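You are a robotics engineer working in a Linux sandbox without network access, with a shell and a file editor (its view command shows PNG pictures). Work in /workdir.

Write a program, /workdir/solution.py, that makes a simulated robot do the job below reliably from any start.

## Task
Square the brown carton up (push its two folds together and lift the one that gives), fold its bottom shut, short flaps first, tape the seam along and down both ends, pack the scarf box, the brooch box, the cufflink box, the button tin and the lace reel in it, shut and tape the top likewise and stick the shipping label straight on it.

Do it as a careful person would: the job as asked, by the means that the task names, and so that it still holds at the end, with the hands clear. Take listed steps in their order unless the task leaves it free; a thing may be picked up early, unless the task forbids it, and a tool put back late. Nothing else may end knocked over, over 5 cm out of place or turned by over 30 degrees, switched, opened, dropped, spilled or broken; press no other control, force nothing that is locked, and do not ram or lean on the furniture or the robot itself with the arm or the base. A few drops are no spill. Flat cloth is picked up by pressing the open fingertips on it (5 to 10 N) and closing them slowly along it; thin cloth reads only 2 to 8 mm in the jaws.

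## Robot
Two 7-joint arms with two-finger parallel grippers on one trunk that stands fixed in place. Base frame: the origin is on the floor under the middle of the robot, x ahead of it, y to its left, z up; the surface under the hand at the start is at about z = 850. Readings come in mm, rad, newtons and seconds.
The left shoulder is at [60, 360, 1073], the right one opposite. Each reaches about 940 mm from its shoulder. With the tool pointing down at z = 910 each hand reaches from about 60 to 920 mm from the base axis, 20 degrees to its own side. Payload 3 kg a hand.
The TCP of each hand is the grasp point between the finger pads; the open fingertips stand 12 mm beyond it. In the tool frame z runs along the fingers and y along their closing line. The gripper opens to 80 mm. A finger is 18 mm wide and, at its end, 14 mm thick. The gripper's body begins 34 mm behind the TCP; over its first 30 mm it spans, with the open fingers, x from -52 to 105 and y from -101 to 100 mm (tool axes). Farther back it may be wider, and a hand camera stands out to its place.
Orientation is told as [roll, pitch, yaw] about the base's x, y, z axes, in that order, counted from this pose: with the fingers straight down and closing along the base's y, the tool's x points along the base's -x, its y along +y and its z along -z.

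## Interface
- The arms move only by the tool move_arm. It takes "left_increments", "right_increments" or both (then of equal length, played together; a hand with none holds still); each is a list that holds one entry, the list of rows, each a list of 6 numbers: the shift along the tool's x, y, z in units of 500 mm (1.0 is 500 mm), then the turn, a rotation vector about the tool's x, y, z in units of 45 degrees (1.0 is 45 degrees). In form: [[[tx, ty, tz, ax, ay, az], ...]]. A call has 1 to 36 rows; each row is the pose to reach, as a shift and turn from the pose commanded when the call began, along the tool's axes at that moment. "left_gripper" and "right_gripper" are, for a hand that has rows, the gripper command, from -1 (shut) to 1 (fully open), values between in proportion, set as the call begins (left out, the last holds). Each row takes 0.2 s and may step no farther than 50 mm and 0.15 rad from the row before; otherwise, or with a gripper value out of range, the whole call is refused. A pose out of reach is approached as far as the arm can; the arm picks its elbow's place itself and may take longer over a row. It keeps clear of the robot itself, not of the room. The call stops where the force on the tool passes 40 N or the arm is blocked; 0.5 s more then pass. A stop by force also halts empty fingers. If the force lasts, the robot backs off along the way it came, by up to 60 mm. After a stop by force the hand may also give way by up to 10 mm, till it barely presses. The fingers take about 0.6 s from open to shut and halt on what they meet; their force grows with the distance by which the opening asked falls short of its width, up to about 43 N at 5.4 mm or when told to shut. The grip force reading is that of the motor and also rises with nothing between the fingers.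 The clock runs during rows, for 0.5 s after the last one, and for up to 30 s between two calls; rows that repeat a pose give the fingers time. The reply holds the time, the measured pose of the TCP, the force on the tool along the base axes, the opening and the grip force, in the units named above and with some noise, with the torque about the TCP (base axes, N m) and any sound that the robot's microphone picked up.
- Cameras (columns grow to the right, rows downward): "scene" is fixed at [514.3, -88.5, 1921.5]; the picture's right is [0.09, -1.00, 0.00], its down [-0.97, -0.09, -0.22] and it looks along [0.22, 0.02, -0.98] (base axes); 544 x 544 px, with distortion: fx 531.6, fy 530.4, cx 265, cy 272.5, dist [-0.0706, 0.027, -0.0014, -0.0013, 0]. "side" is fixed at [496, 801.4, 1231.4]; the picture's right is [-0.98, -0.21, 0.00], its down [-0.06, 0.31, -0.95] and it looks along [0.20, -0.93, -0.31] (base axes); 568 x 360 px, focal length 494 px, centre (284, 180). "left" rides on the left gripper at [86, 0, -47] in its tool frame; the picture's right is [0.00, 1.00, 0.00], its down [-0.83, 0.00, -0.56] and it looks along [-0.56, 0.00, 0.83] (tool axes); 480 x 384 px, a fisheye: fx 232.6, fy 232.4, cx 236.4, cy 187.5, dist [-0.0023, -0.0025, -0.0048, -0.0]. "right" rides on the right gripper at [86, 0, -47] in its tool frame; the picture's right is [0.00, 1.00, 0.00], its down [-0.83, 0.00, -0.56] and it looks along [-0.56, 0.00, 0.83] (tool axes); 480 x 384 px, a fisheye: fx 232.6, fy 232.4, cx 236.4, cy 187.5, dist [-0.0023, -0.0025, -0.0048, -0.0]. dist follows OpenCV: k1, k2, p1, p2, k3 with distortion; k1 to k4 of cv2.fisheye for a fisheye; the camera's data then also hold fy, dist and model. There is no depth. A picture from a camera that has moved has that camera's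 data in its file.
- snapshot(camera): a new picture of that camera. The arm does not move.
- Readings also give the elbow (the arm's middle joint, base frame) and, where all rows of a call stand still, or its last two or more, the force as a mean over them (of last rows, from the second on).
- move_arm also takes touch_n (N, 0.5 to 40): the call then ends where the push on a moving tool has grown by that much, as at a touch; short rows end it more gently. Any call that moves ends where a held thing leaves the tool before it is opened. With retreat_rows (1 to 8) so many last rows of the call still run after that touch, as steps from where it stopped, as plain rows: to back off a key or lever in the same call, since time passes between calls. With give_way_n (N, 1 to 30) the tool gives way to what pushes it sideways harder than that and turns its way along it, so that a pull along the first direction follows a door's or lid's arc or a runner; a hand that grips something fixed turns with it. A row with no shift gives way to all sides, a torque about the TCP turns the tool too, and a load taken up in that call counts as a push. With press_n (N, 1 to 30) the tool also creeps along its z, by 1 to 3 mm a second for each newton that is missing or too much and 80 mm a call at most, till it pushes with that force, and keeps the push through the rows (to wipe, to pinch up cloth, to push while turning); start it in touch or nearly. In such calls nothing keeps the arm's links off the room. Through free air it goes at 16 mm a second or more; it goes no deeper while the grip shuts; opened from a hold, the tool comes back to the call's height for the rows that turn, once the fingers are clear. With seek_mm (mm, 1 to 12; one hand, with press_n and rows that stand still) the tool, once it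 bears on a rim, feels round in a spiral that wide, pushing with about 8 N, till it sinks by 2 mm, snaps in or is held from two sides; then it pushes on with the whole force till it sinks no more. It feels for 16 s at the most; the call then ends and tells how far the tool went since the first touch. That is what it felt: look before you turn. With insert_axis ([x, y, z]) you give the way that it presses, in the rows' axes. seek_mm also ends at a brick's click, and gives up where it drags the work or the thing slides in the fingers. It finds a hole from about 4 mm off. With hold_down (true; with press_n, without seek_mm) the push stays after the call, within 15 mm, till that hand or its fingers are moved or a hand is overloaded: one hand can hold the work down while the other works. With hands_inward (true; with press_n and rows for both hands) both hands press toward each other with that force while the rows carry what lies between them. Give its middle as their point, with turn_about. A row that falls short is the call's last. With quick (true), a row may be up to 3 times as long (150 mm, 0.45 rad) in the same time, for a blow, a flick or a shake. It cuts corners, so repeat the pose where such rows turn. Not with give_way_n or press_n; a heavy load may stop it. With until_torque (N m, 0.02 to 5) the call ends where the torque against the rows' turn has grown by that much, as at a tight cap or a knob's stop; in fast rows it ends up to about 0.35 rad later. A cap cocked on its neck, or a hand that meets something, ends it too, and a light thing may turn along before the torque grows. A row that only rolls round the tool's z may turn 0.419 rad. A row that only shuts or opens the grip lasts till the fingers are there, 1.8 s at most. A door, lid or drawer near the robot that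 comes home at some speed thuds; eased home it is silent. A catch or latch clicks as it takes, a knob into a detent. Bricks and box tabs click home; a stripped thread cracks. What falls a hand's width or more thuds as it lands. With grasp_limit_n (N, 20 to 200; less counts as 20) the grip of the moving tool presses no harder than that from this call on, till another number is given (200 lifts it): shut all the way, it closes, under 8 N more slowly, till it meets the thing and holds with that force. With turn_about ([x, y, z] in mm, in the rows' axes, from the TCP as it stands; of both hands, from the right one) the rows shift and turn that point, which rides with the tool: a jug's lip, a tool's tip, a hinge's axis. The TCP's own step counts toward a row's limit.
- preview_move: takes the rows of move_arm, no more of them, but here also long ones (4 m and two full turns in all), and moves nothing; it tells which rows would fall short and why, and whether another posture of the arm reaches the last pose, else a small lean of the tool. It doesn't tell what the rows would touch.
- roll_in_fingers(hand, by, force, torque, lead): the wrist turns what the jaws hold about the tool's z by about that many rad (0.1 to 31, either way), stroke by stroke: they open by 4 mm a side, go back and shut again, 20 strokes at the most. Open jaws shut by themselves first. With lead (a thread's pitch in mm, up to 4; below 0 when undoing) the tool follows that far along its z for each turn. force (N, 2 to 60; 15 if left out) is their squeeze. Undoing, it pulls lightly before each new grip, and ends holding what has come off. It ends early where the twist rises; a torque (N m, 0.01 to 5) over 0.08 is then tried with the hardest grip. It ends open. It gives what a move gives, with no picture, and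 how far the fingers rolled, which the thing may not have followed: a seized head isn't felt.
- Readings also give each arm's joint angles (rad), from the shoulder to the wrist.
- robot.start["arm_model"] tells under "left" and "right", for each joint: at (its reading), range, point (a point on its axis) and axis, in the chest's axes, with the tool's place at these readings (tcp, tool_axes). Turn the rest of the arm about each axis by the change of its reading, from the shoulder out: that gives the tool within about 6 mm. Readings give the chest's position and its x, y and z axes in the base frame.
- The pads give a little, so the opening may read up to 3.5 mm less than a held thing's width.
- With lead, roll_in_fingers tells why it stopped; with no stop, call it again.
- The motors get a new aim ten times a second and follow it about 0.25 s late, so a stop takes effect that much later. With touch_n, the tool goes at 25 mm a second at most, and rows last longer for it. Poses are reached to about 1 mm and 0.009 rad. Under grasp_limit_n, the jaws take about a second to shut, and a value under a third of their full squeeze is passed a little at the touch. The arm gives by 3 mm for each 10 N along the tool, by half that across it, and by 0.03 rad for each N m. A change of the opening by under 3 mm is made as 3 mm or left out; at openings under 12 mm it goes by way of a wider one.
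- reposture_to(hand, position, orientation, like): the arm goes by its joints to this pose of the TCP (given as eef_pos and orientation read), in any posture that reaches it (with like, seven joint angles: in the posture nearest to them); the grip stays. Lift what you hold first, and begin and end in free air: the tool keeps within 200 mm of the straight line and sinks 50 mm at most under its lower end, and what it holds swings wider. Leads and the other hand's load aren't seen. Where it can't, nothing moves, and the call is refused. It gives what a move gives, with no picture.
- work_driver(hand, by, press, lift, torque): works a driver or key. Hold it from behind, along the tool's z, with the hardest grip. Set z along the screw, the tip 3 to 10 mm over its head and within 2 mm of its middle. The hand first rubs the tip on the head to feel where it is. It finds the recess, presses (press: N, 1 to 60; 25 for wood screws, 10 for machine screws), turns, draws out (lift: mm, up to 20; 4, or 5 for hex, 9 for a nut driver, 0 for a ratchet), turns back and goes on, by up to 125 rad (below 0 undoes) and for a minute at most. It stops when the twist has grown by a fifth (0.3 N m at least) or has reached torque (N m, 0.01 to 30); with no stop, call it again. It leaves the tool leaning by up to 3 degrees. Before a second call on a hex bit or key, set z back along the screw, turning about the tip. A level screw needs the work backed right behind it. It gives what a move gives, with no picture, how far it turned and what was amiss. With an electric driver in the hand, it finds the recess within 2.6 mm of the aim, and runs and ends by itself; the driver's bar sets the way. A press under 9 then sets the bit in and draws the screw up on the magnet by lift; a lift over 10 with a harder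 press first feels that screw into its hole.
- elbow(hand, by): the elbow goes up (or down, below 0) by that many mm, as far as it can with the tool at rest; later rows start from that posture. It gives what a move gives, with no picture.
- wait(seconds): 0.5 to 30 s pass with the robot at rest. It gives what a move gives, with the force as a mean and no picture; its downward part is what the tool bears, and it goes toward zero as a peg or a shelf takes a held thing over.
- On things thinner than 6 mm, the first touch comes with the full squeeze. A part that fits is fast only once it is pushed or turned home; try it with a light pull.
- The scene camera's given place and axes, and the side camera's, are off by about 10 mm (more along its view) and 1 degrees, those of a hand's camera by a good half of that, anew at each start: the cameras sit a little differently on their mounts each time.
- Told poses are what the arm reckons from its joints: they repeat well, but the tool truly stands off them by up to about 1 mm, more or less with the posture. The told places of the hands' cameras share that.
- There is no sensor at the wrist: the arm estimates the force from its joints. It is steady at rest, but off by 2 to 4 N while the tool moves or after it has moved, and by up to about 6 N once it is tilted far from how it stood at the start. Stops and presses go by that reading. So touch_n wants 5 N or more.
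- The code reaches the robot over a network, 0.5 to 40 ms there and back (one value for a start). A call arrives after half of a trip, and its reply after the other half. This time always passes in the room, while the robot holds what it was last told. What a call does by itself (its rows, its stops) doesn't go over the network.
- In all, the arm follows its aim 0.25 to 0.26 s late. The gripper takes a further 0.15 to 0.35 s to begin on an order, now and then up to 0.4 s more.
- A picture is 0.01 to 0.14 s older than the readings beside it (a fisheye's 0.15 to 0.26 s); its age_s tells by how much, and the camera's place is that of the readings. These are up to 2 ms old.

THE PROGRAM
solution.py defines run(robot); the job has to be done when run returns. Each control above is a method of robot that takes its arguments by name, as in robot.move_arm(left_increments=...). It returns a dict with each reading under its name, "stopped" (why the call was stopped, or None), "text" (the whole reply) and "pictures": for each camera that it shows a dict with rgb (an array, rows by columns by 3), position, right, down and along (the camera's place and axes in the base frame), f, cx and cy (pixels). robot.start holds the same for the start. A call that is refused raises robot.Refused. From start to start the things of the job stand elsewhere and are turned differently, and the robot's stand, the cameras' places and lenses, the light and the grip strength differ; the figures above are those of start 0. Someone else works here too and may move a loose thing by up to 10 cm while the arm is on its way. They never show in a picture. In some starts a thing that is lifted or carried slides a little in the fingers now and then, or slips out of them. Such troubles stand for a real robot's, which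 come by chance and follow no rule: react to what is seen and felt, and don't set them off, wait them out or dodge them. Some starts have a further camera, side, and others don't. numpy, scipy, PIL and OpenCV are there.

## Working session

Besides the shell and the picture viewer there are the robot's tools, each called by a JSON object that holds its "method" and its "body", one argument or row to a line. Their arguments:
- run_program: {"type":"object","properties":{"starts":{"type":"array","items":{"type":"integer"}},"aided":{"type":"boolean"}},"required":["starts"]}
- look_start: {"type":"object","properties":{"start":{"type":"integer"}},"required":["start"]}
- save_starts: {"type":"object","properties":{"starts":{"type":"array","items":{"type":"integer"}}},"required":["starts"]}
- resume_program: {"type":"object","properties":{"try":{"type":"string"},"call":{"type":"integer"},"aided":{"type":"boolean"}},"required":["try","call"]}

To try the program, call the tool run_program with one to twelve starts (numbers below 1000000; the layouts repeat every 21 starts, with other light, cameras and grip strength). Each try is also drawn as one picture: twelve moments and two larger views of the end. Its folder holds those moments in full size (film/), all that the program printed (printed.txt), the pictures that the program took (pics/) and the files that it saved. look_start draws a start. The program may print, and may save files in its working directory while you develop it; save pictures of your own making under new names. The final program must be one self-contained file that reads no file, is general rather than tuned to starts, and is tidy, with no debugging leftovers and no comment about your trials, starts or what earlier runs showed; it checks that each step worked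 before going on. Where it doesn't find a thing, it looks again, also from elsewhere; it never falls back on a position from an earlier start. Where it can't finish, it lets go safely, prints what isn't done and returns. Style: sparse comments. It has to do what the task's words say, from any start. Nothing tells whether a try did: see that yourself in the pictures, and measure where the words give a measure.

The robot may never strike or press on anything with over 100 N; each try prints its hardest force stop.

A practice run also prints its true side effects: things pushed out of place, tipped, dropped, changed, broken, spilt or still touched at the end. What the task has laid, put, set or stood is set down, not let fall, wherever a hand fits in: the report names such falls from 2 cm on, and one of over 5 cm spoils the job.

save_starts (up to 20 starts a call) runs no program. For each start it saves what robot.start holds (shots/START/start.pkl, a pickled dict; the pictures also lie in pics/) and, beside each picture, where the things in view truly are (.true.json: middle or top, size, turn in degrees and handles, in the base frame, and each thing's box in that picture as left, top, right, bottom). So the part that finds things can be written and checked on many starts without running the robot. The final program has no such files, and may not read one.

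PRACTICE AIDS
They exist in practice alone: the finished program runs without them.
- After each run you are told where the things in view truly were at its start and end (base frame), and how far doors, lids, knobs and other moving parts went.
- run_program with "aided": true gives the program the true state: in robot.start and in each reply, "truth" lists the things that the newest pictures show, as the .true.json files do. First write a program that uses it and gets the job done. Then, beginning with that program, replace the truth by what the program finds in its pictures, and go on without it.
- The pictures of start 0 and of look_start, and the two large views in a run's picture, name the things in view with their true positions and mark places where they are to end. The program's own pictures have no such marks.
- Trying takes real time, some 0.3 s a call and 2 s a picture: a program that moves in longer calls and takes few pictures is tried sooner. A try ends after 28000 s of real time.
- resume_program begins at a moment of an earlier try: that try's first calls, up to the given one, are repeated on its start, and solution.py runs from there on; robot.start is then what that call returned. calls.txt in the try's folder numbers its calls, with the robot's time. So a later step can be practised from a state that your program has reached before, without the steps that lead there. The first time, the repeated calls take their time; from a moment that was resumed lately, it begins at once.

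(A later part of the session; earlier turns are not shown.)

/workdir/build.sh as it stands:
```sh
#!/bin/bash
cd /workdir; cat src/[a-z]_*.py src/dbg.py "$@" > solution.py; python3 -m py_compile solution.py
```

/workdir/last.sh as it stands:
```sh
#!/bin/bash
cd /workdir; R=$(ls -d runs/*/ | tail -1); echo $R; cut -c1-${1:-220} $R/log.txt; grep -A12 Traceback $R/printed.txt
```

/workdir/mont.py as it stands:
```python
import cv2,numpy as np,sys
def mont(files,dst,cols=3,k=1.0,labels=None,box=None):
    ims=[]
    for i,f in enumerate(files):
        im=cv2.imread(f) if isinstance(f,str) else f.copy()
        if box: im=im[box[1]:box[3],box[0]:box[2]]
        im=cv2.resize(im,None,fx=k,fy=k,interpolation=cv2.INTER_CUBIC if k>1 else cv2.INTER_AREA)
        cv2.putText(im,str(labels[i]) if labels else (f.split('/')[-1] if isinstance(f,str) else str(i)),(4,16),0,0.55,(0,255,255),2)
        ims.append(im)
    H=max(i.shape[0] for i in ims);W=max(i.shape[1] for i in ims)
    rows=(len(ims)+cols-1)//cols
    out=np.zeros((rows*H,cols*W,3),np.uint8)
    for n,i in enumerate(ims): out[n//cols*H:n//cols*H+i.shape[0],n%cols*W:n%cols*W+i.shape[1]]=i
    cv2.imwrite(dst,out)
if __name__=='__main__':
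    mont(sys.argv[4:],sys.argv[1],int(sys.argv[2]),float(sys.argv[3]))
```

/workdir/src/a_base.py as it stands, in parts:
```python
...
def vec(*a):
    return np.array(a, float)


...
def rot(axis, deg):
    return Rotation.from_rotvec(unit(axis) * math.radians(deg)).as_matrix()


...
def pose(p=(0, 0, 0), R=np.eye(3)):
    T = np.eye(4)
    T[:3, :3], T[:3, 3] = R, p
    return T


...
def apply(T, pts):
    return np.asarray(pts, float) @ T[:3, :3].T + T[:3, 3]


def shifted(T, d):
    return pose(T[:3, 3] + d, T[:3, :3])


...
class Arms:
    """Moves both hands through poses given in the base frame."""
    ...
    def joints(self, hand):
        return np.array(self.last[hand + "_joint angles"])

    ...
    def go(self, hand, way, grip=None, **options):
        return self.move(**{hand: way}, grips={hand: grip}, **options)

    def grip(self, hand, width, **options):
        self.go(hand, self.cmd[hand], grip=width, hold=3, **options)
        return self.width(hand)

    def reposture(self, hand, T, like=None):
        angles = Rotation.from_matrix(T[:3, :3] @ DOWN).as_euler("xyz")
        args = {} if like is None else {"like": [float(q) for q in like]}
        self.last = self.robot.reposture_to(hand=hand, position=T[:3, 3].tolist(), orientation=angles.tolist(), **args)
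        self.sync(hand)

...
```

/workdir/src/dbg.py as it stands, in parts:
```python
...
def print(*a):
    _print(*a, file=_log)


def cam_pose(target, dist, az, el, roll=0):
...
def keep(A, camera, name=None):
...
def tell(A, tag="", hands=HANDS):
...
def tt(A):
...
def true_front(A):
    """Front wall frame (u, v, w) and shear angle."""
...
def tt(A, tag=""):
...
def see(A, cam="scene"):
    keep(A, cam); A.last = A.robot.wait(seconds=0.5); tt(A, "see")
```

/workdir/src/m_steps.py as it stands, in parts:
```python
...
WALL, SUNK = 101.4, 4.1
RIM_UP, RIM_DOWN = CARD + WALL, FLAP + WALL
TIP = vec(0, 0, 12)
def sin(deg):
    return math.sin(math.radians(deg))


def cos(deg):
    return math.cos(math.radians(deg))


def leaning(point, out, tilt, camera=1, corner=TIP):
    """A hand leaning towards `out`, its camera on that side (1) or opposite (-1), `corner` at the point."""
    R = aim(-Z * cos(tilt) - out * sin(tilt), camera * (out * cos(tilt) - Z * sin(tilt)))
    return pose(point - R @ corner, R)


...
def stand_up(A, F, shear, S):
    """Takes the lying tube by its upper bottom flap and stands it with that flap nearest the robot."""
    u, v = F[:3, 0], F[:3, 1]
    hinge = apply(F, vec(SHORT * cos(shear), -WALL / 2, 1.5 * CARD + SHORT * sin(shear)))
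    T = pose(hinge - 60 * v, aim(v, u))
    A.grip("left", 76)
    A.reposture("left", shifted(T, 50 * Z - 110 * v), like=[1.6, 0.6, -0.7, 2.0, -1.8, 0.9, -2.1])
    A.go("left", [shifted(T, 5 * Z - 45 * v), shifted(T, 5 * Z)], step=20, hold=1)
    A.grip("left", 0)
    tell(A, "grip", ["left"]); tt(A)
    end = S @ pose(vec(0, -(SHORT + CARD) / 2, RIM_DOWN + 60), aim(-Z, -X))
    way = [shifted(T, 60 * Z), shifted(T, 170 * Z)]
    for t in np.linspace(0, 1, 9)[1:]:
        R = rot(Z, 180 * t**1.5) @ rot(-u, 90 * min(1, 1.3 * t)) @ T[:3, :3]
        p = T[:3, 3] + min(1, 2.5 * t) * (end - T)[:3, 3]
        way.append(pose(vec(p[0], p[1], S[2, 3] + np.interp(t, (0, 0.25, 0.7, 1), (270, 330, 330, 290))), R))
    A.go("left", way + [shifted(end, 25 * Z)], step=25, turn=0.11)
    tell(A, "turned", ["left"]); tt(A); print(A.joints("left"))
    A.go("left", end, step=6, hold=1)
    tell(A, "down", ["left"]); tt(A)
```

```bash
cd /workdir && ls runs/018_start2 runs/018_start2/film && cat dev.py && cat src/b_kin.py src/c_cam.py && cat exp/e4.py | head -60
```

```text
runs/018_start2:
calls.txt
film
film.png
log.txt
p01_scene.pkl
p01_scene.png
p02_scene.pkl
p02_scene.png
p03_scene.pkl
p03_scene.png
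pics
printed.txt
solution.py

runs/018_start2/film:
00_0s.png
01_0s.png
02_5s.png
03_14s.png
04_19s.png
05_31s.png
06_38s.png
07_38s.png
08_45s.png
09_57s.png
10_62s.png
11_63s.png
import glob,pickle,json,sys
for _f in sorted(glob.glob('/workdir/src/[a-z]_*.py')): exec(compile(open(_f).read(),_f,'exec'))
np.set_printoptions(precision=2, suppress=True, linewidth=200)
def start(i): return pickle.load(open(f'/workdir/shots/{i}/start.pkl','rb'))
def true(i):
    T={}
    for f in glob.glob(f'/workdir/shots/{i}/pics/*.true.json'):
        for t in json.load(open(f))['things']: T[t['name']]=t
    return T
S0=start(0)
CH={h:Chain(S0,h) for h in HANDS}
def load(f): return pickle.load(open(f,'rb'))
def iks(h,T,n=30,seed=0):
    rng=np.random.default_rng(seed);c=CH[h];out=[]
    for k in range(n):
        q0=c.zero if k==0 else rng.uniform(c.low,c.high)
        q,e=c.solve(T,q0,rounds=100)
        if e<1: out.append(q)
    return out
def pk(f): return load(f)['pic']
def tri(obs):
    A=np.zeros((3,3));b=np.zeros(3);L=[]
    for pic,px in obs:
        d=rays(pic,np.array(px,float));M=np.eye(3)-np.outer(d,d);A+=M;b+=M@pic['position'];L.append((M,pic['position']))
    p=np.linalg.solve(A,b)
    return p,[round(float(np.linalg.norm(M@(p-c))),1) for M,c in L]
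def gridded(pic,T,xs,ys,k=4,step=10):
    X_=np.arange(xs[0],xs[1],1/k);Y_=np.arange(ys[1],ys[0],-1/k)
    im=plan_view(pic,T,X_,Y_)[:,:,::-1].copy()
    ov=im.copy()
    for x in range(int(np.ceil(xs[0]/step)*step),xs[1],step):
        c=int((x-xs[0])*k);cv2.line(ov,(c,0),(c,im.shape[0]),(255,255,0),1)
    for y in range(int(np.ceil(ys[0]/step)*step),ys[1],step):
        c=int((ys[1]-y)*k);cv2.line(ov,(0,c),(im.shape[1],c),(255,255,0),1)
    im=cv2.addWeighted(im,.75,ov,.25,0)
    for x in range(int(np.ceil(xs[0]/step/2)*step*2),xs[1],step*2): cv2.putText(im,str(x),(int((x-xs[0])*k)-12,im.shape[0]-4),0,.4,(0,255,255),1)
    for y in range(int(np.ceil(ys[0]/step/2)*step*2),ys[1],step*2): cv2.putText(im,str(y),(0,int((ys[1]-y)*k)+4),0,.4,(0,255,255),1)
    return im
from mont import mont
for _c in CH.values(): _c.low[3]=0.47
def track(h,path,q,margin=0.05):
    out=[];worst=0
    for T in path:
        q,e=CH[h].solve(T,q,margin);out.append(q);worst=max(worst,e)
    return np.array(out),worst
def dense(way,step=25,turn=0.15):
    out=[way[0]]
    for a,b in zip(way,way[1:]):
        d,t=gap(a,b);n=max(1,int(max(d/step,t/turn))+1);out+=[blend(a,b,(k+1)/n) for k in range(n)]
    return out
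def elbow(h,q): return CH[h].forward(q)[1][3]
def families(h,way,n=40,zmin=1200):
    P=dense(way);res=[]
    for q in iks(h,P[0],n):
        Q,w=track(h,P,q)
        ez=min(elbow(h,x)[2] for x in Q[::4])
        if ez<zmin: continue
        m=np.minimum(Q-CH[h].low,CH[h].high-Q).min(0)
        res.append((w>1,-m.min(),w,Q[0],Q[-1],m.argmin()+1,elbow(h,Q[0])))
    res.sort(key=lambda r:r[:2])
    for r in res[:4]: print(h,'miss %.0f margin %.2f j%d'%(r[2],-r[1],r[5]),r[3],r[4],r[6].round())
def best(h,way,n=12,zmin=1050,q0=None):
    P=dense(way);res=[]
    for q in (iks(h,P[0],n) if q0 is None else [np.array(q0,float)]):
        Q,w=track(h,P,q)
        ez=min(elbow(h,x)[2] for x in Q[::4])
        if ez<zmin and q0 is None: continue
        m=np.minimum(Q-CH[h].low,CH[h].high-Q).min(0)
        res.append((w>1,-m.min(),w,Q[0],Q[-1],m.argmin()+1,np.abs(np.diff(Q,axis=0)).max()))
    res.sort(key=lambda r:r[:2])
    if not res: return 'none'
    r=res[0];return 'miss %3.0f margin %.2f j%d maxdq %.2f '%(r[2],-r[1],r[5],r[6])+str(r[3].round(1))+str(r[4].round(1))


class Chain:
    """Kinematics of one arm in the base frame."""

    def __init__(self, start, hand):
        model = start["arm_model"][hand]
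        chest = pose(start["chest position"], np.array(start["chest axes"]).T)
        self.zero = np.array(model["at"])
        self.low, self.high = np.array(model["range"]).T
        self.points = apply(chest, model["point"])
        self.axes = np.array([chest[:3, :3] @ unit(a) for a in model["axis"]])
        axes = Rotation.from_matrix(np.array(model["tool_axes"]).T).as_matrix()
        self.tool = chest @ pose(model["tcp"], axes)

    def forward(self, q):
        T, points, axes = np.eye(4), [], []
        for p, a, angle in zip(self.points, self.axes, q - self.zero):
            points.append(apply(T, p))
            axes.append(T[:3, :3] @ a)
            R = cv2.Rodrigues(a * angle)[0]
            T = T @ pose(p - R @ p, R)
        return T @ self.tool, np.array(points), np.array(axes)

    def solve(self, goal, q, margin=0.05, rounds=60):
        """Joint angles near q for a pose, and how far (mm) they miss it."""
        q = np.array(q, float)
        low, high = self.low + margin, self.high - margin
        for _ in range(rounds):
            T, points, axes = self.forward(q)
            error = np.r_[goal[:3, 3] - T[:3, 3], 300 * cv2.Rodrigues(goal[:3, :3] @ T[:3, :3].T)[0].ravel()]
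            if np.linalg.norm(error) < 0.3:
                break
            J = np.vstack([np.cross(axes, T[:3, 3] - points).T, 300 * axes.T])
            for _ in range(2):
                dq = J.T @ np.linalg.solve(J @ J.T + 100 * np.eye(6), error)
                J[:, ((q <= low) & (dq < 0)) | ((q >= high) & (dq > 0))] = 0
            q = np.clip(q + dq * min(1, 0.3 / (np.abs(dq).max() + 1e-9)), low, high)
        return q, np.linalg.norm(error)


def camera_axes(pic):
    return Rotation.from_matrix(np.column_stack([pic["right"], pic["down"], pic["along"]])).as_matrix()


def project(pic, pts):
    """Pixels of base-frame points."""
    c = (np.asarray(pts, float) - pic["position"]) @ camera_axes(pic)
    x, y, z = c[..., 0], c[..., 1], c[..., 2]
    k = pic.get("dist", np.zeros(5))
    if pic.get("model") == "fisheye":
        r = np.hypot(x, y) + 1e-9
        t = np.minimum(np.arctan2(r, z), 1.45)
        s = t * (1 + k[0] * t**2 + k[1] * t**4 + k[2] * t**6 + k[3] * t**8) / r
        u, v = x * s, y * s
    else:
        z = np.maximum(z, 1)
        x, y = np.clip(x / z, -1.2, 1.2), np.clip(y / z, -1.2, 1.2)
        r = x * x + y * y
        s = 1 + k[0] * r + k[1] * r**2 + k[4] * r**3
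        u = x * s + 2 * k[2] * x * y + k[3] * (r + 2 * x * x)
        v = y * s + k[2] * (r + 2 * y * y) + 2 * k[3] * x * y
    return np.stack([pic["cx"] + pic["f"] * u, pic["cy"] + pic.get("fy", pic["f"]) * v], -1)


def rays(pic, px):
    """Unit base-frame directions through pixels."""
    px = np.asarray(px, float)
    K = np.array([[pic["f"], 0, pic["cx"]], [0, pic.get("fy", pic["f"]), pic["cy"]], [0, 0, 1]])
    k = np.asarray(pic.get("dist", np.zeros(5)), float)
    undo = cv2.fisheye.undistortPoints if pic.get("model") == "fisheye" else cv2.undistortPoints
    n = undo(px.reshape(-1, 1, 2), K, k).reshape(-1, 2)
    d = np.column_stack([n, np.ones(len(n))]) @ camera_axes(pic).T
    return (d / np.linalg.norm(d, axis=1, keepdims=True)).reshape(*px.shape[:-1], 3)


def on_level(pic, px, z):
    d = rays(pic, px)
    return pic["position"] + d * ((z - pic["position"][2]) / d[..., 2:])


def sample(pic, pts, image=None):
    px = project(pic, pts).astype(np.float32)
    return cv2.remap(pic["rgb"] if image is None else image, px[..., 0], px[..., 1], cv2.INTER_LINEAR)


def plan_view(pic, T, xs, ys, image=None):
    """The picture laid onto the plane z = 0 of the frame T; rows follow ys, columns xs."""
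    gx, gy = np.meshgrid(xs, ys)
    return sample(pic, apply(T, np.stack([gx, gy, 0 * gx], -1)), image)


def gunpose(p, al, d):
    a = math.radians(al); ex = -d*math.cos(a)-Z*math.sin(a); ey = -d*math.sin(a)+Z*math.cos(a)
    R = np.column_stack([ex, ey, np.cross(ex, ey)]); return pose(p-R@vec(142, -47, 0), R)


def run(robot):
    A = Arms(robot)
    G0 = pose(vec(788, -426, 879), rot(Z, -3))
    grip = pose(vec(-48, -16, -1), DOWN)
    def gun(tag):
        tell(A, tag, ["right"]); print("     torque", A.last["right_torque"]); gun_truth(A)
    A.move(cam_pose(vec(740, -80, 880), 270, -80, 25), shifted(G0 @ grip, 100*Z), grips={"right": 45, "left": 80})
    keep(A, "side")
    A.go("right", shifted(G0 @ grip, 22*Z), step=15, hold=2); gun("at")
    A.grip("right", 0)
    G1 = shifted(G0, vec(-20, 70, 0))
    A.go("right", shifted(G1 @ grip, 24*Z), step=10, hold=2); gun("dragged")
    A.grip("right", 45)
    A.go("right", G1 @ grip, step=4, hold=2); gun("deep")
    A.grip("right", 0); gun("gripped")
    A.go("right", shifted(G1 @ grip, 30*Z), step=5, hold=3); gun("lift")
    A.go("right", shifted(G1 @ grip, 200*Z), step=20, hold=3); gun("lift")
    d = -X
    P = lambda x, z, al: gunpose(vec(x, -80, z), al, d) @ grip
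    A.go("right", P(790, 930, 60), step=25, turn=0.1, hold=3); gun("over")
    keep(A, "left")
    A.go("right", P(790, 885, 60), step=15, hold=3); gun("over")
    A.go("right", P(790, 855, 60), step=3, touch_n=6); gun("touch")
    keep(A, "left")
    z = apply(A.at("right") @ inv(grip), vec(142, -47, 0))[2]; print("roller z", z)
    for x in (770, 740, 700):
        A.go("right", P(x, z - 4, 60), step=5, hold=3); gun("drag")
    keep(A, "left")
    A.go("right", P(660, z + 40, 60), step=5, hold=3); gun("up")
    keep(A, "left"); keep(A, "scene")
```

View /workdir/runs/018_start2/film.png

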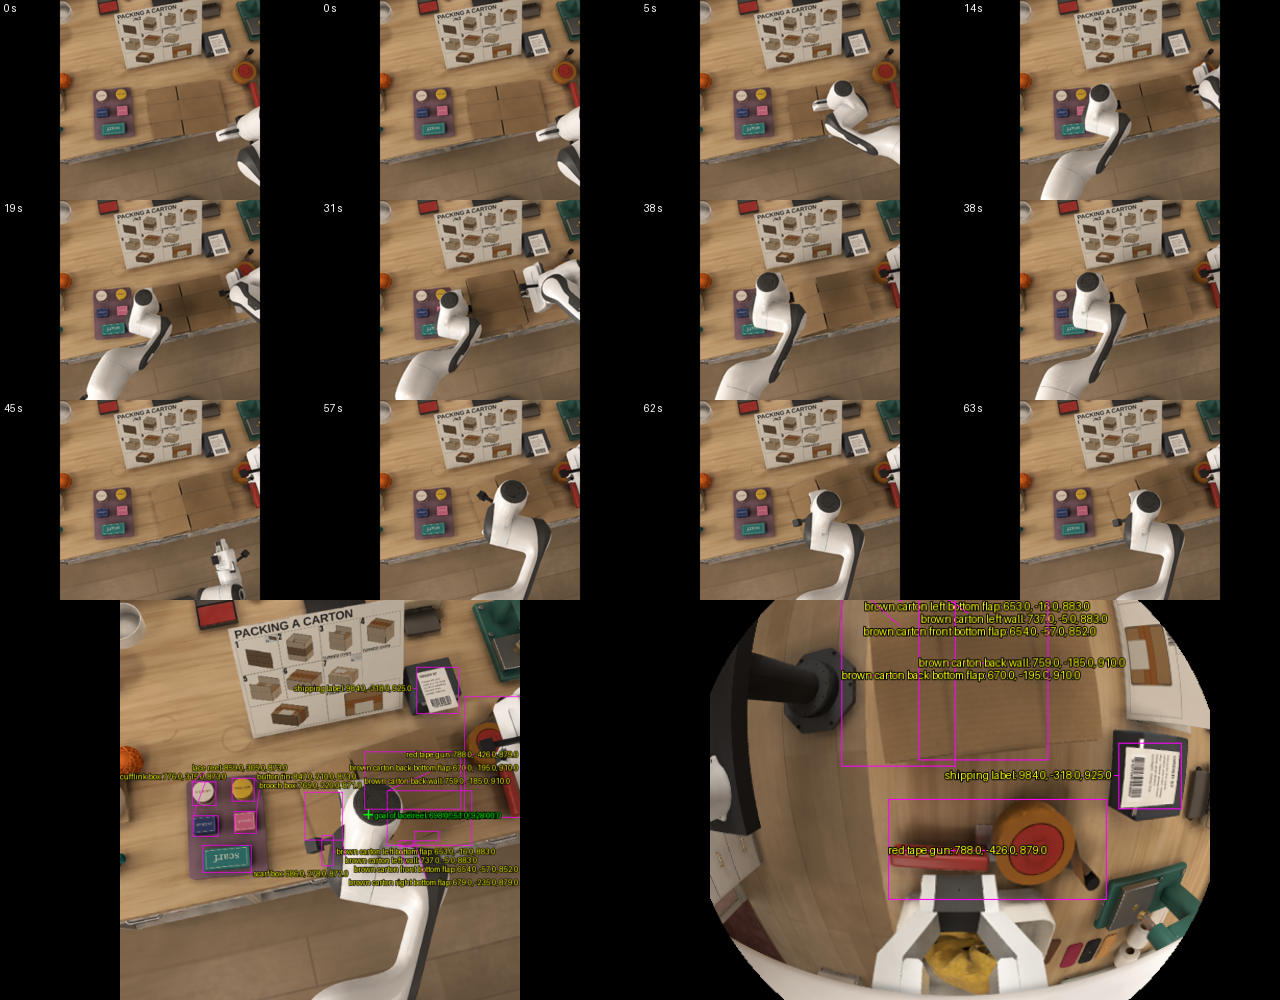

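```bash
cd /workdir && python3 - <<'E'
import re
s=open('src/m_steps.py').read()
s=s.replace('''    A.grip("left", 76)
    A.reposture("left", shifted(T, 50 * Z - 110 * v), like=[1.6, 0.6, -0.7, 2.0, -1.8, 0.9, -2.1])
    A.go("left", [shifted(T, 5 * Z - 45 * v), shifted(T, 5 * Z)], step=20, hold=1)
''','''    A.go("left", shifted(A.cmd["left"], vec(-120, 0, 150)), grip=76)
    A.reposture("left", shifted(T, 270 * Z - 70 * v), like=[1.6, 0.6, -0.7, 2.0, -1.8, 0.9, -2.1])
    tell(A, "reposture", ["left"]); print(A.joints("left"))
    A.go("left", [shifted(T, 5 * Z - 70 * v), shifted(T, 5 * Z)], step=25, hold=1)
''')
open('src/m_steps.py','w').write(s)
E
cat > exp/e9.py <<'E'


def flat(A):
    F0 = true_front(A)[0]
    return pose(vec(*F0[:2, 3], 850), rot(Z, math.degrees(math.atan2(F0[1, 0], F0[0, 0]))))


def run(robot):
    A = Arms(robot)
    see(A)
    edge = 585
    S = pose(vec(edge + 110, -10, 850), rot(Z, -90))
    stand_up(A, flat(A), true_front(A)[1], S); see(A)
    A.go("right", cam_pose(vec(700, -20, 950), 330, 70, 30)); see(A, "right")
E
./build.sh exp/e9.py
```

```text
(no output)
```

{"method": "resume_program", "body": {
  "try": "018_start2",
  "call": 16,
  "aided": true
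}}

```text
start 2: the program ran to its end; ended at 71 s after 14 calls; force stops 0; side effects: pc carton back bottom is still touched; picture: runs/019_start2/film.png
truly, at the start (base frame, mm): brown carton middle [715.0, -15.0, 852.0], turned -95.0 degrees; scarf box middle [686.0, 278.0, 872.0], turned 83.0 degrees; brown carton inside top [671.0, -11.0, 928.0], turned -95.0 degrees; brooch box middle [765.0, 220.0, 871.0], turned 83.0 degrees; cufflink box middle [776.0, 315.0, 873.0], turned 83.0 degrees; button tin middle [847.0, 210.0, 873.0], turned 83.0 degrees; lace reel middle [859.0, 305.0, 873.0], turned 83.0 degrees; shipping label middle [984.0, -318.0, 925.0], turned -89.0 degrees; brown carton back bottom flap middle [615.0, -157.0, 861.0], turned to 0.0 degrees (shut 90.0, open 0.0); brown carton right bottom flap middle [616.0, -192.0, 854.0], turned to -0.0 degrees (shut 90.0, open 0.0); brown carton back wall middle [703.0, -164.0, 861.0], turned to 178.0 degrees (shut 90.0, open 0.0); brown carton right wall middle [701.0, -199.0, 854.0], turned to 2.0 degrees (shut 90.0, open 0.0); brown carton front bottom flap middle [627.0, -8.0, 852.0], turned to 0.0 degrees (shut 90.0, open 0.0); brown carton left bottom flap middle [633.0, 27.0, 858.0], turned to 0.0 degrees (shut 90.0, open 0.0); brown carton back top flap middle [792.0, -171.0, 861.0], turned to 0.0 degrees (shut 90.0, open 0.0); brown carton left wall middle [718.0, 20.0, 858.0], turned to 2.0 degrees (shut 90.0, open 0.0)
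truly, at the end (base frame, mm): brown carton middle [731.0, -114.0, 976.0], turned 90.0 degrees; scarf box middle [686.0, 278.0, 872.0], turned 83.0 degrees; brown carton inside top [654.0, -114.0, 1021.0], turned 90.0 degrees; brooch box middle [765.0, 220.0, 871.0], turned 83.0 degrees; cufflink box middle [776.0, 315.0, 873.0], turned 83.0 degrees; button tin middle [847.0, 210.0, 873.0], turned 83.0 degrees; lace reel middle [859.0, 305.0, 873.0], turned 83.0 degrees; shipping label middle [984.0, -318.0, 925.0], turned -89.0 degrees; brown carton back bottom flap middle [619.0, -10.0, 1065.0], turned to -0.2 degrees (shut 90.0, open 0.0); brown carton left bottom flap middle [674.0, -173.0, 1061.0], turned to 0.0 degrees (shut 90.0, open 0.0); brown carton right bottom flap middle [676.0, 49.0, 1061.0], turned to -0.0 degrees (shut 90.0, open 0.0); brown carton back wall middle [619.0, -10.0, 976.0], turned to 134.0 degrees (shut 90.0, open 0.0); brown carton front bottom flap middle [731.0, -114.0, 1065.0], turned to 0.0 degrees (shut 90.0, open 0.0); brown carton right wall middle [676.0, 50.0, 976.0], turned to 46.0 degrees (shut 90.0, open 0.0); brown carton left wall middle [674.0, -173.0, 976.0], turned to 46.0 degrees (shut 90.0, open 0.0); brown carton back top flap middle [619.0, -10.0, 888.0], turned to -0.0 degrees (shut 90.0, open 0.0)
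truly, parts that move: brown carton back bottom flap turns from 90 (shut) to 0 (open) degrees: 0 at the start, -1.3 to 0.1 on the way, -0.2 at the end; brown carton right bottom flap turns from 90 (shut) to 0 (open) degrees: -0 at the start, -0 to -0 on the way, -0 at the end; brown carton back wall turns from 90 (shut) to 0 (open) degrees: 178 at the start, 87.6 to 178 on the way, 134 at the end; brown carton right wall turns from 90 (shut) to 0 (open) degrees: 2 at the start, 2 to 92.4 on the way, 46 at the end; brown carton front bottom flap turns from 90 (shut) to 0 (open) degrees: 0 at the start, 0 to 0 on the way, 0 at the end; brown carton left bottom flap turns from 90 (shut) to 0 (open) degrees: 0 at the start, 0 to 0 on the way, 0 at the end; brown carton back top flap turns from 90 (shut) to 0 (open) degrees: 0 at the start, 0 to 0 on the way, -0 at the end; brown carton left wall turns from 90 (shut) to 0 (open) degrees: 2 at the start, 2 to 92.4 on the way, 46 at the end
```

```bash
cd /workdir && ./last.sh; cat runs/$(ls runs | tail -1)/calls.txt | tail -15
```

```text
runs/019_start2/
      see wall=35 b[L0 R-0 - B0] t[L0 - - B0] at [ 725.8 -105.6  896.3] yaw -90.2 v[100   0   0]
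[reposture] t=45.8 | l [ 545 -167 1211] e0.0/0.00 F[ 2.2 -0.7 -0.5] w75.8
[ 1.7  0.3 -0.7  1.8 -1.7  0.9 -2.6]
[grip] t=51.4 | l [ 616 -166  946] e1.1/0.00 F[-0.2 -1.6  1.1] w3.4
       wall=37 b[L0 R-0 F0 B0] t[- - - B0] at [ 725.5 -107.   899. ] yaw -90.0 v[100   0   0]
[turned] t=62.0 | l [ 619  -10 1111] e0.5/0.00 F[0.8 0.2 0.3] w3.4
       wall=47 b[L0 R-0 F0 B-1] t[- - - B0] at [674.3 -61.5 999.7] yaw 90.1 v[  -3    0 -100]
[ 1.2  0.5 -0.7  1.5  0.3  1.3 -1.2]
[down] t=63.8 | l [ 618   -9 1086] e0.7/0.00 F[ 0.6 -1.   0.7] w3.4
       wall=47 b[L0 R-0 F0 B-0] t[- - - B-0] at [675.3 -61.5 976.3] yaw 90.1 v[   0    0 -100]
      see wall=47 b[L0 R-0 F0 B-0] t[- - - B-0] at [675.3 -61.5 976.3] yaw 90.2 v[   0    0 -100]
      see wall=46 b[L0 R-0 F0 B-0] t[- - - B-0] at [674.9 -62.  976.3] yaw 90.2 v[   0    0 -100]
16 39.5 s wait
17 39.5 s snapshot
18 40.6 s wait
19 42.1 s move_arm
20 45.8 s reposture_to
21 49.3 s move_arm
22 51.4 s move_arm
23 59.1 s move_arm
24 62.0 s move_arm
25 63.8 s move_arm
26 63.8 s snapshot
27 64.8 s wait
28 69.7 s move_arm
29 69.7 s snapshot
30 70.8 s wait
```

```bash
cd /workdir && cat > exp/e10.py <<'E'


def run(robot):
    A = Arms(robot)
    see(A)
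    S = pose(vec(695, -10, 850), rot(Z, -90))
    u = S[:3, 0]
    zh = RIM_DOWN - SUNK
    def at(a, s, inward, h, tilt=60):
        e = vec(cos(a), sin(a), 0); n = np.cross(e, Z)
        return leaning(apply(S, vec(110, -75, zh + h) + s*e - inward*n), u, tilt, -1)
    A.go("right", [at(46, 115, -50, 120), at(46, 115, -50, 22)], grip=0, turn=0.1); tell(A, "ready", ["right"]); print(A.joints("right"))
    for a in (55, 70, 85, 90):
        A.go("right", at(a, 115, -8, 22), step=6, hold=2); tell(A, a); tt(A)
    for f in (15, 30, 45, 60, 75, 90, 105, 120):
        r, d = 26, 3.5 + 5
        A.go("right", at(90, 115 - 40*min(1, f/60), r*sin(f) - d*cos(f), r*cos(f) + d*sin(f), 60 if f < 70 else 40), step=4, hold=2); tell(A, f"f{f}"); tt(A)
    see(A, "side")
    for h in (10, 20, 35, 60):
        A.go("right", at(90, 75, 20, h, 40), step=4, hold=2); tell(A, f"h{h}"); tt(A)
    A.go("right", at(90, 75, -40, 120)); see(A, "side"); keep(A, "right")
E
./build.sh exp/e10.py
```

```text
(no output)
```

{"method": "resume_program", "body": {
  "try": "019_start2",
  "call": 30,
  "aided": true
}}

```text
start 2: the program ran to its end; ended at 111 s after 25 calls; force stops 0; side effects: pc carton back bottom is still touched; picture: runs/020_start2/film.png
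truly, at the start (base frame, mm): brown carton middle [715.0, -15.0, 852.0], turned -95.0 degrees; scarf box middle [686.0, 278.0, 872.0], turned 83.0 degrees; brown carton inside top [671.0, -11.0, 928.0], turned -95.0 degrees; brooch box middle [765.0, 220.0, 871.0], turned 83.0 degrees; cufflink box middle [776.0, 315.0, 873.0], turned 83.0 degrees; button tin middle [847.0, 210.0, 873.0], turned 83.0 degrees; lace reel middle [859.0, 305.0, 873.0], turned 83.0 degrees; shipping label middle [984.0, -318.0, 925.0], turned -89.0 degrees; brown carton back bottom flap middle [615.0, -157.0, 861.0], turned to 0.0 degrees (shut 90.0, open 0.0); brown carton right bottom flap middle [616.0, -192.0, 854.0], turned to -0.0 degrees (shut 90.0, open 0.0); brown carton back wall middle [703.0, -164.0, 861.0], turned to 178.0 degrees (shut 90.0, open 0.0); brown carton right wall middle [701.0, -199.0, 854.0], turned to 2.0 degrees (shut 90.0, open 0.0); brown carton front bottom flap middle [627.0, -8.0, 852.0], turned to 0.0 degrees (shut 90.0, open 0.0); brown carton left bottom flap middle [633.0, 27.0, 858.0], turned to 0.0 degrees (shut 90.0, open 0.0); brown carton back top flap middle [792.0, -171.0, 861.0], turned to 0.0 degrees (shut 90.0, open 0.0); brown carton left wall middle [718.0, 20.0, 858.0], turned to 2.0 degrees (shut 90.0, open 0.0)
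truly, at the end (base frame, mm): brown carton middle [767.0, -50.0, 977.0], turned 90.0 degrees; scarf box middle [686.0, 278.0, 872.0], turned 83.0 degrees; brown carton inside top [691.0, -50.0, 1021.0], turned 90.0 degrees; brooch box middle [765.0, 220.0, 871.0], turned 83.0 degrees; cufflink box middle [776.0, 315.0, 873.0], turned 83.0 degrees; button tin middle [847.0, 210.0, 873.0], turned 83.0 degrees; lace reel middle [859.0, 305.0, 873.0], turned 83.0 degrees; shipping label middle [984.0, -318.0, 925.0], turned -89.0 degrees; brown carton back bottom flap middle [619.0, -10.0, 1065.0], turned to -0.1 degrees (shut 90.0, open 0.0); brown carton left bottom flap middle [693.0, -141.0, 1062.0], turned to 1.3 degrees (shut 90.0, open 0.0); brown carton back wall middle [619.0, -11.0, 977.0], turned to 105.3 degrees (shut 90.0, open 0.0); brown carton right bottom flap middle [694.0, 82.0, 1061.0], turned to -0.0 degrees (shut 90.0, open 0.0); brown carton front bottom flap middle [767.0, -49.0, 1065.0], turned to 0.0 degrees (shut 90.0, open 0.0); brown carton right wall middle [693.0, 82.0, 976.0], turned to 74.7 degrees (shut 90.0, open 0.0); brown carton left wall middle [693.0, -142.0, 977.0], turned to 74.7 degrees (shut 90.0, open 0.0); brown carton back top flap middle [619.0, -11.0, 888.0], turned to 0.3 degrees (shut 90.0, open 0.0)
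truly, parts that move: brown carton back bottom flap turns from 90 (shut) to 0 (open) degrees: 0 at the start, -1.3 to 1 on the way, -0.1 at the end; brown carton right bottom flap turns from 90 (shut) to 0 (open) degrees: -0 at the start, -0 to -0 on the way, -0 at the end; brown carton back wall turns from 90 (shut) to 0 (open) degrees: 178 at the start, 63.7 to 178 on the way, 105.3 at the end; brown carton right wall turns from 90 (shut) to 0 (open) degrees: 2 at the start, 2 to 115.6 on the way, 74.7 at the end; brown carton front bottom flap turns from 90 (shut) to 0 (open) degrees: 0 at the start, 0 to 0 on the way, 0 at the end; brown carton left bottom flap turns from 90 (shut) to 0 (open) degrees: 0 at the start, 0 to 5.7 on the way, 1.3 at the end; brown carton back top flap turns from 90 (shut) to 0 (open) degrees: 0 at the start, 0 to 0.3 on the way, 0.3 at the end; brown carton left wall turns from 90 (shut) to 0 (open) degrees: 2 at the start, 2 to 116.3 on the way, 74.7 at the end
```

```bash
cd /workdir && ./last.sh
```

```text
runs/020_start2/
      see wall=46 b[L0 R-0 F0 B-0] t[- - - B-0] at [674.9 -62.5 976.3] yaw 90.2 v[   0    0 -100]
[ready] t=78.9 | r [ 668 -246 1050] e0.6/0.01 F[-2.6  3.6 -2.7] w0.0
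[-0.1  0.3  0.1  1.9  1.1  1.3  1. ]
[55] t=82.0 | l [ 619  -10 1086] e0.3/0.01 F[ 1.4 -0.2  0.7] w3.4 | r [ 710 -203 1050] e0.4/0.00 F[-4.2  4.  -2.8] w0.0
       wall=57 b[L1 R-0 F0 B-0] t[L0 - - -] at [684.2 -50.6 976.5] yaw 90.6 v[   0    0 -100]
[70] t=84.1 | l [ 619  -10 1086] e0.3/0.01 F[1.7 0.3 0.8] w3.4 | r [ 725 -177 1051] e0.4/0.00 F[-3.5  1.7 -0.4] w0.0
       wall=70 b[L2 R-0 F0 B-0] t[L0 - - -] at [692.2 -34.5 976.3] yaw 91.1 v[   0    0 -100]
[85] t=86.2 | l [ 619  -10 1087] e0.5/0.01 F[2.1 0.9 0.6] w3.4 | r [ 734 -148 1051] e0.6/0.00 F[-4.7  1.1 -3.2] w0.0
       wall=83 b[L2 R-0 F0 B-0] t[L0 - - -] at [696.3 -17.  976.6] yaw 91.5 v[   0    0 -100]
[90] t=87.5 | l [ 619  -10 1086] e0.4/0.01 F[1.1 1.1 0.9] w3.4 | r [ 735 -139 1051] e1.0/0.00 F[-2.4  1.5 -3.1] w0.0
       wall=88 b[L2 R-0 F0 B-0] t[L0 - - -] at [696.  -11.1 976.3] yaw 91.1 v[   0    0 -100]
[f15] t=89.2 | l [ 619   -9 1086] e0.4/0.01 F[1.5 1.9 0.9] w3.4 | r [ 725 -132 1056] e0.4/0.00 F[-1.7  1.6 -3.4] w0.0
       wall=91 b[L4 R-0 F0 B-0] t[L0 - - -] at [695.5  -7.2 976.3] yaw 90.8 v[   0    0 -100]
[f30] t=91.0 | l [ 618  -10 1087] e0.5/0.00 F[-0.6  2.2  1.4] w3.4 | r [ 716 -126 1056] e1.7/0.01 F[ 0.9  2.2 -1.5] w0.0
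       wall=96 b[L5 R-0 F0 B0] t[L0 - - -] at [694.6  -1.4 976.8] yaw 90.1 v[   0    0 -100]
[f45] t=92.7 | l [ 618  -10 1087] e0.9/0.00 F[-1.6  2.6  1.4] w3.4 | r [ 706 -119 1054] e1.5/0.00 F[ 1.8  2.4 -2.2] w0.0
       wall=103 b[L5 R-0 F0 B1] t[L0 - - -] at [692.4   6.4 977.2] yaw 89.8 v[   1    0 -100]
[f60] t=94.4 | l [ 618  -10 1087] e1.0/0.00 F[-1.8  2.5  1.4] w3.4 | r [ 696 -114 1050] e2.7/0.01 F[ 2.6  1.5 -1.3] w0.0
       wall=109 b[L5 R-0 F0 B1] t[L0 - - -] at [689.9  14.  976.6] yaw 89.9 v[   0    0 -100]
[f75] t=95.9 | l [ 618   -9 1087] e0.9/0.00 F[-1.5  2.9  0.2] w3.4 | r [ 696 -107 1050] e4.6/0.01 F[-0.7 -2.6  2.8] w0.0
       wall=114 b[L5 R-0 F0 B0] t[L0 - - -] at [688.6  20.9 976.3] yaw 90.4 v[   0    0 -100]
[f90] t=97.2 | l [ 618   -8 1087] e1.4/0.00 F[-2.6  4.3 -0.1] w3.4 | r [ 696 -105 1045] e6.2/0.01 F[-0.8 -4.1  5.9] w0.0
       wall=115 b[L5 R-0 F0 B-0] t[L0 - - -] at [687.9  23.5 976.3] yaw 90.3 v[   0    0 -100]
[f105] t=98.5 | l [ 618   -8 1086] e1.4/0.00 F[-3.4  5.3 -0.2] w3.4 | r [ 697 -105 1039] e7.7/0.01 F[ 1.2 -6.3  6.3] w0.0
       wall=116 b[L6 R-0 F0 B-0] t[L0 - - -] at [687.9  23.9 976.3] yaw 90.3 v[   0    0 -100]
[f120] t=99.8 | l [ 619   -8 1086] e1.6/0.00 F[-2.7  5.7 -0.1] w3.4 | r [ 696 -105 1031] e6.9/0.02 F[-0.4 -6.5  7.3] w0.0
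       wall=116 b[L6 R-0 F0 B-0] t[L0 - - B0] at [687.9  24.8 976.3] yaw 90.3 v[   0    0 -100]
      see wall=116 b[L6 R-0 F0 B-0] t[L0 - - B0] at [687.9  24.8 976.3] yaw 90.3 v[   0    0 -100]
[h10] t=102.8 | l [ 619  -10 1087] e0.6/0.00 F[-0.7  1.1  1.7] w3.4 | r [ 695 -108 1042] e0.4/0.01 F[-1.8  0.5 -4.4] w0.0
       wall=115 b[L4 R-0 F0 B0] t[L0 - - -] at [688.3  22.1 977.3] yaw 90.3 v[   1    0 -100]
[h20] t=104.3 | l [ 619  -10 1087] e0.7/0.00 F[0.1 1.4 1.6] w3.4 | r [ 695 -108 1052] e0.3/0.00 F[-0.5  0.3 -4.4] w0.0
       wall=115 b[L3 R-0 F0 B1] t[L0 - - -] at [689.3  22.  978. ] yaw 90.4 v[   2    0 -100]
[h35] t=106.0 | l [ 619  -10 1087] e0.6/0.00 F[0.5 0.4 2.1] w3.4 | r [ 695 -108 1067] e0.7/0.00 F[-1.3  0.8 -4.7] w0.0
       wall=114 b[L3 R-0 F0 B1] t[L0 - - -] at [689.9  20.  978. ] yaw 90.3 v[   2    0 -100]
[h60] t=108.3 | l [ 619  -10 1087] e0.7/0.00 F[0.4 0.1 2.1] w3.4 | r [ 695 -108 1092] e0.6/0.00 F[-1.7  0.4 -4.1] w0.0
       wall=112 b[L4 R-0 F0 B1] t[L0 - - -] at [691.   17.9 978.1] yaw 90.4 v[   2    0 -100]
      see wall=75 b[L1 R-0 F0 B-0] t[- R-0 - B0] at [693.2 -30.3 976.7] yaw 90.0 v[   0    0 -100]
```

```bash
cd /workdir && cat > exp/e10.py <<'E'


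def run(robot):
    A = Arms(robot)
    see(A)
    S = pose(vec(695, -10, 850), rot(Z, -90))
    zh = RIM_DOWN - SUNK
    def at(a, s, inward, h, tilt=60, corner=TIP):
        e = vec(cos(a), sin(a), 0); n = np.cross(e, Z)
        return leaning(apply(S, vec(110, -75, zh + h) + s*e - inward*n), S[:3, :3] @ np.cross(vec(cos(max(a, 90)), sin(max(a, 90)), 0), Z), tilt, -1, corner)
    A.go("right", [at(46, 115, -50, 120), at(46, 115, -50, 15)], grip=0, turn=0.1); tell(A, "ready", ["right"])
    A.go("right", [at(a, 115, -8, 15) for a in (55, 70, 85, 100, 115, 130)], step=8, hold=2); tell(A, 130); tt(A)
    A.go("right", [at(a, 115, -8, 15) for a in (120, 110, 100)], step=8, hold=2); tell(A, 100); tt(A)
    A.go("right", [at(90, 115, -30, 15)], step=8, hold=2); tell(A, "free"); tt(A)
    see(A)
    a = true_front(A)[1]
    A.go("right", [at(90, 30, -30, 40)], step=15, hold=2); tell(A, "ready"); tt(A)
    C = vec(-9, 0, 12)
    for f in (0, 10, 20, 30, 45, 60, 75, 90):
        r, d = 40 - f/5, 3.5
        A.go("right", at(90, 30, r*sin(f) - d*cos(f), r*cos(f) + d*sin(f), 60, vec(9 if f < 30 else -9, 0, 12)), step=4, hold=2); tell(A, f"f{f}"); tt(A)
    for h in (10, 20, 35, 60):
        A.go("right", at(90, 30, 20, h, 60, C), step=4, hold=2); tell(A, f"h{h}", ["right"]); tt(A)
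    A.go("right", at(90, 30, -40, 100)); see(A, "side"); keep(A, "right")
E
./build.sh exp/e10.py
```

```text
(no output)
```

{"method": "resume_program", "body": {
  "try": "019_start2",
  "call": 30,
  "aided": true
}}

```text
start 2: the program ran to its end; ended at 114 s after 25 calls; force stops 0; side effects: pc carton back bottom is still touched; picture: runs/021_start2/film.png
truly, at the start (base frame, mm): brown carton middle [715.0, -15.0, 852.0], turned -95.0 degrees; scarf box middle [686.0, 278.0, 872.0], turned 83.0 degrees; brown carton inside top [671.0, -11.0, 928.0], turned -95.0 degrees; brooch box middle [765.0, 220.0, 871.0], turned 83.0 degrees; cufflink box middle [776.0, 315.0, 873.0], turned 83.0 degrees; button tin middle [847.0, 210.0, 873.0], turned 83.0 degrees; lace reel middle [859.0, 305.0, 873.0], turned 83.0 degrees; shipping label middle [984.0, -318.0, 925.0], turned -89.0 degrees; brown carton back bottom flap middle [615.0, -157.0, 861.0], turned to 0.0 degrees (shut 90.0, open 0.0); brown carton right bottom flap middle [616.0, -192.0, 854.0], turned to -0.0 degrees (shut 90.0, open 0.0); brown carton back wall middle [703.0, -164.0, 861.0], turned to 178.0 degrees (shut 90.0, open 0.0); brown carton right wall middle [701.0, -199.0, 854.0], turned to 2.0 degrees (shut 90.0, open 0.0); brown carton front bottom flap middle [627.0, -8.0, 852.0], turned to 0.0 degrees (shut 90.0, open 0.0); brown carton left bottom flap middle [633.0, 27.0, 858.0], turned to 0.0 degrees (shut 90.0, open 0.0); brown carton back top flap middle [792.0, -171.0, 861.0], turned to 0.0 degrees (shut 90.0, open 0.0); brown carton left wall middle [718.0, 20.0, 858.0], turned to 2.0 degrees (shut 90.0, open 0.0)
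truly, at the end (base frame, mm): brown carton middle [772.0, -21.0, 976.0], turned 90.0 degrees; scarf box middle [684.0, 298.0, 872.0], turned 79.0 degrees; brown carton inside top [695.0, -21.0, 1021.0], turned 90.0 degrees; brooch box middle [758.0, 235.0, 871.0], turned 79.0 degrees; cufflink box middle [777.0, 329.0, 873.0], turned 79.0 degrees; button tin middle [839.0, 219.0, 873.0], turned 79.0 degrees; lace reel middle [858.0, 313.0, 873.0], turned 79.0 degrees; shipping label middle [984.0, -318.0, 925.0], turned -89.0 degrees; brown carton back bottom flap middle [619.0, -10.0, 1065.0], turned to -0.0 degrees (shut 90.0, open 0.0); brown carton back wall middle [619.0, -10.0, 976.0], turned to 94.2 degrees (shut 90.0, open 0.0); brown carton left bottom flap middle [697.0, -102.0, 1052.0], turned to 40.9 degrees (shut 90.0, open 0.0); brown carton right bottom flap middle [695.0, 96.0, 1061.0], turned to -0.0 degrees (shut 90.0, open 0.0); brown carton front bottom flap middle [772.0, -21.0, 1065.0], turned to -0.3 degrees (shut 90.0, open 0.0); brown carton left wall middle [696.0, -127.0, 976.0], turned to 85.8 degrees (shut 90.0, open 0.0); brown carton right wall middle [695.0, 96.0, 976.0], turned to 85.8 degrees (shut 90.0, open 0.0); brown carton back top flap middle [619.0, -10.0, 888.0], turned to 0.5 degrees (shut 90.0, open 0.0)
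truly, parts that move: brown carton back bottom flap turns from 90 (shut) to 0 (open) degrees: 0 at the start, -0.3 to 0 on the way, -0 at the end; brown carton right bottom flap turns from 90 (shut) to 0 (open) degrees: -0 at the start, -0 to -0 on the way, -0 at the end; brown carton back wall turns from 90 (shut) to 0 (open) degrees: 178 at the start, 50.8 to 178 on the way, 94.2 at the end; brown carton right wall turns from 90 (shut) to 0 (open) degrees: 2 at the start, 2 to 99.4 on the way, 85.8 at the end; brown carton front bottom flap turns from 90 (shut) to 0 (open) degrees: 0 at the start, -0.3 to 0 on the way, -0.3 at the end; brown carton left bottom flap turns from 90 (shut) to 0 (open) degrees: 0 at the start, 0 to 78 on the way, 40.9 at the end; brown carton back top flap turns from 90 (shut) to 0 (open) degrees: 0 at the start, 0 to 0.5 on the way, 0.5 at the end; brown carton left wall turns from 90 (shut) to 0 (open) degrees: 2 at the start, 2 to 129.2 on the way, 85.8 at the end
```

```bash
cd /workdir && ./last.sh
```

```text
runs/021_start2/
      see wall=46 b[L0 R-0 F0 B-0] t[- - - B-0] at [674.9 -62.5 976.3] yaw 90.2 v[   0    0 -100]
[ready] t=78.9 | r [ 668 -246 1044] e0.4/0.01 F[-2.5  3.6 -2.9] w0.0
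[130] t=85.4 | l [ 618  -10 1087] e0.5/0.00 F[-0.7  0.7  1.2] w3.4 | r [ 720  -61 1044] e1.3/0.00 F[-0.1  2.2 -1.9] w0.0
       wall=129 b[L3 R-0 F0 B-0] t[L0 - - B0] at [678.4  36.5 976.8] yaw 90.2 v[   0    0 -100]
[100] t=88.1 | l [ 619  -10 1086] e0.2/0.00 F[0.6 1.3 0.7] w3.4 | r [ 737 -118 1044] e0.8/0.00 F[-2.3  3.4 -2.6] w0.0
       wall=99 b[L2 R-0 F0 B-0] t[L0 - - -] at [694.4   2.5 976.3] yaw 90.2 v[   0    0 -100]
[free] t=90.2 | l [ 619  -10 1086] e0.1/0.00 F[ 0.3 -0.2  1.9] w3.4 | r [ 736 -160 1043] e0.6/0.01 F[-2.2  5.3 -2.6] w0.0
       wall=84 b[L2 R-0 F0 B-0] t[L0 - - -] at [695.3 -17.8 976.3] yaw 90.2 v[   0    0 -100]
      see wall=84 b[L2 R-0 F0 B-0] t[L0 - - -] at [695.2 -18.5 976.3] yaw 90.1 v[   0    0 -100]
[ready] t=93.4 | l [ 619  -10 1086] e0.1/0.00 F[ 1.  -0.4  1. ] w3.4 | r [ 650 -160 1068] e0.2/0.01 F[-2.1  4.1 -3.5] w0.0
       wall=80 b[L2 R-0 F0 B-0] t[L0 - - -] at [694.3 -24.1 976.3] yaw 90.3 v[   0    0 -100]
[f0] t=95.5 | l [ 619   -9 1087] e0.4/0.00 F[0.5 1.2 1. ] w3.4 | r [ 650 -139 1062] e1.4/0.01 F[-1.1  2.1 -2. ] w0.0
       wall=84 b[L6 R-0 F0 B0] t[L0 - - -] at [695.2 -18.  976.6] yaw 90.2 v[   0    0 -100]
[f10] t=96.8 | l [ 619   -9 1086] e0.8/0.00 F[1.  1.9 1.1] w3.4 | r [ 650 -133 1059] e1.4/0.01 F[-2.   0.4 -1.2] w0.0
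       wall=89 b[L8 R-0 F0 B0] t[L0 - - -] at [696.  -10.4 976.3] yaw 90.6 v[   0    0 -100]
[f20] t=98.1 | l [ 619   -8 1087] e1.7/0.00 F[0.8 3.8 1.2] w3.4 | r [ 651 -129 1057] e3.3/0.01 F[-2.1 -2.8 -1.5] w0.0
       wall=92 b[L12 R-0 F0 B0] t[L0 - - -] at [696.   -6.1 976.3] yaw 90.6 v[   0    0 -100]
[f30] t=100.0 | l [ 619   -8 1087] e1.8/0.00 F[0.7 3.9 1.2] w3.4 | r [ 651 -115 1068] e3.0/0.01 F[-2.  -2.9 -2.8] w0.0
       wall=93 b[L24 R-0 F0 B0] t[L0 - - -] at [696.1  -4.  976.6] yaw 90.5 v[   0    0 -100]
[f45] t=101.5 | l [ 619   -8 1087] e1.7/0.00 F[1.  3.4 1. ] w3.4 | r [ 650 -108 1065] e4.6/0.01 F[-2.1 -1.3  5.7] w0.0
       wall=93 b[L33 R-0 F0 B0] t[L0 - - -] at [696.1  -4.  976.6] yaw 90.5 v[   0    0 -100]
[f60] t=102.8 | l [ 619   -9 1087] e0.9/0.01 F[1.3 1.1 1.5] w3.4 | r [ 650 -103 1058] e5.2/0.01 F[-1.8  3.6  8.6] w0.0
       wall=93 b[L50 R-0 F0 B-0] t[L0 - - -] at [695.5  -4.4 977.2] yaw 90.3 v[   0    1 -100]
[f75] t=104.2 | l [ 619  -10 1087] e0.8/0.01 F[ 1.  -0.1  2.1] w3.4 | r [ 650 -102 1051] e4.8/0.01 F[-1.3  6.4  8.1] w0.0
       wall=92 b[L64 R-0 F0 B-0] t[L0 - - -] at [695.4  -6.3 977.3] yaw 90.3 v[   0    1 -100]
[f90] t=105.5 | l [ 619   -9 1087] e1.0/0.00 F[-0.1  1.3  1.2] w3.4 | r [ 650 -104 1043] e3.7/0.01 F[-2.1  2.7  4.3] w0.0
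       wall=89 b[L78 R-0 F0 B-0] t[L0 - - -] at [695.5  -9.8 976.9] yaw 90.2 v[   0    0 -100]
[h10] t=106.8 | r [ 650 -106 1048] e2.0/0.01 F[-1.7  3.8  0.7] w0.0
       wall=89 b[L66 R-0 F0 B-0] t[L0 - - -] at [695.5  -9.9 977.2] yaw 90.3 v[   0    1 -100]
[h20] t=108.3 | r [ 650 -107 1057] e1.1/0.01 F[-2.6  2.3 -2.4] w0.0
       wall=90 b[L50 R-0 F0 B-0] t[L0 - - -] at [695.7  -9.4 976.7] yaw 90.4 v[   0    0 -100]
[h35] t=110.0 | r [ 650 -106 1072] e0.6/0.01 F[-1.8  3.9 -4.6] w0.0
       wall=86 b[L41 R-0 F-0 B-0] t[L0 - - -] at [695.5 -15.3 976.3] yaw 90.3 v[   0    0 -100]
[h60] t=112.3 | r [ 650 -106 1097] e0.7/0.01 F[-2.   4.  -3.8] w0.0
       wall=86 b[L41 R-0 F-0 B-0] t[- - - B0] at [695.4 -15.  976.5] yaw 90.2 v[   0    0 -100]
      see wall=86 b[L41 R-0 F-0 B-0] t[- - - B0] at [695.4 -15.5 976.3] yaw 90.2 v[   0    0 -100]
```

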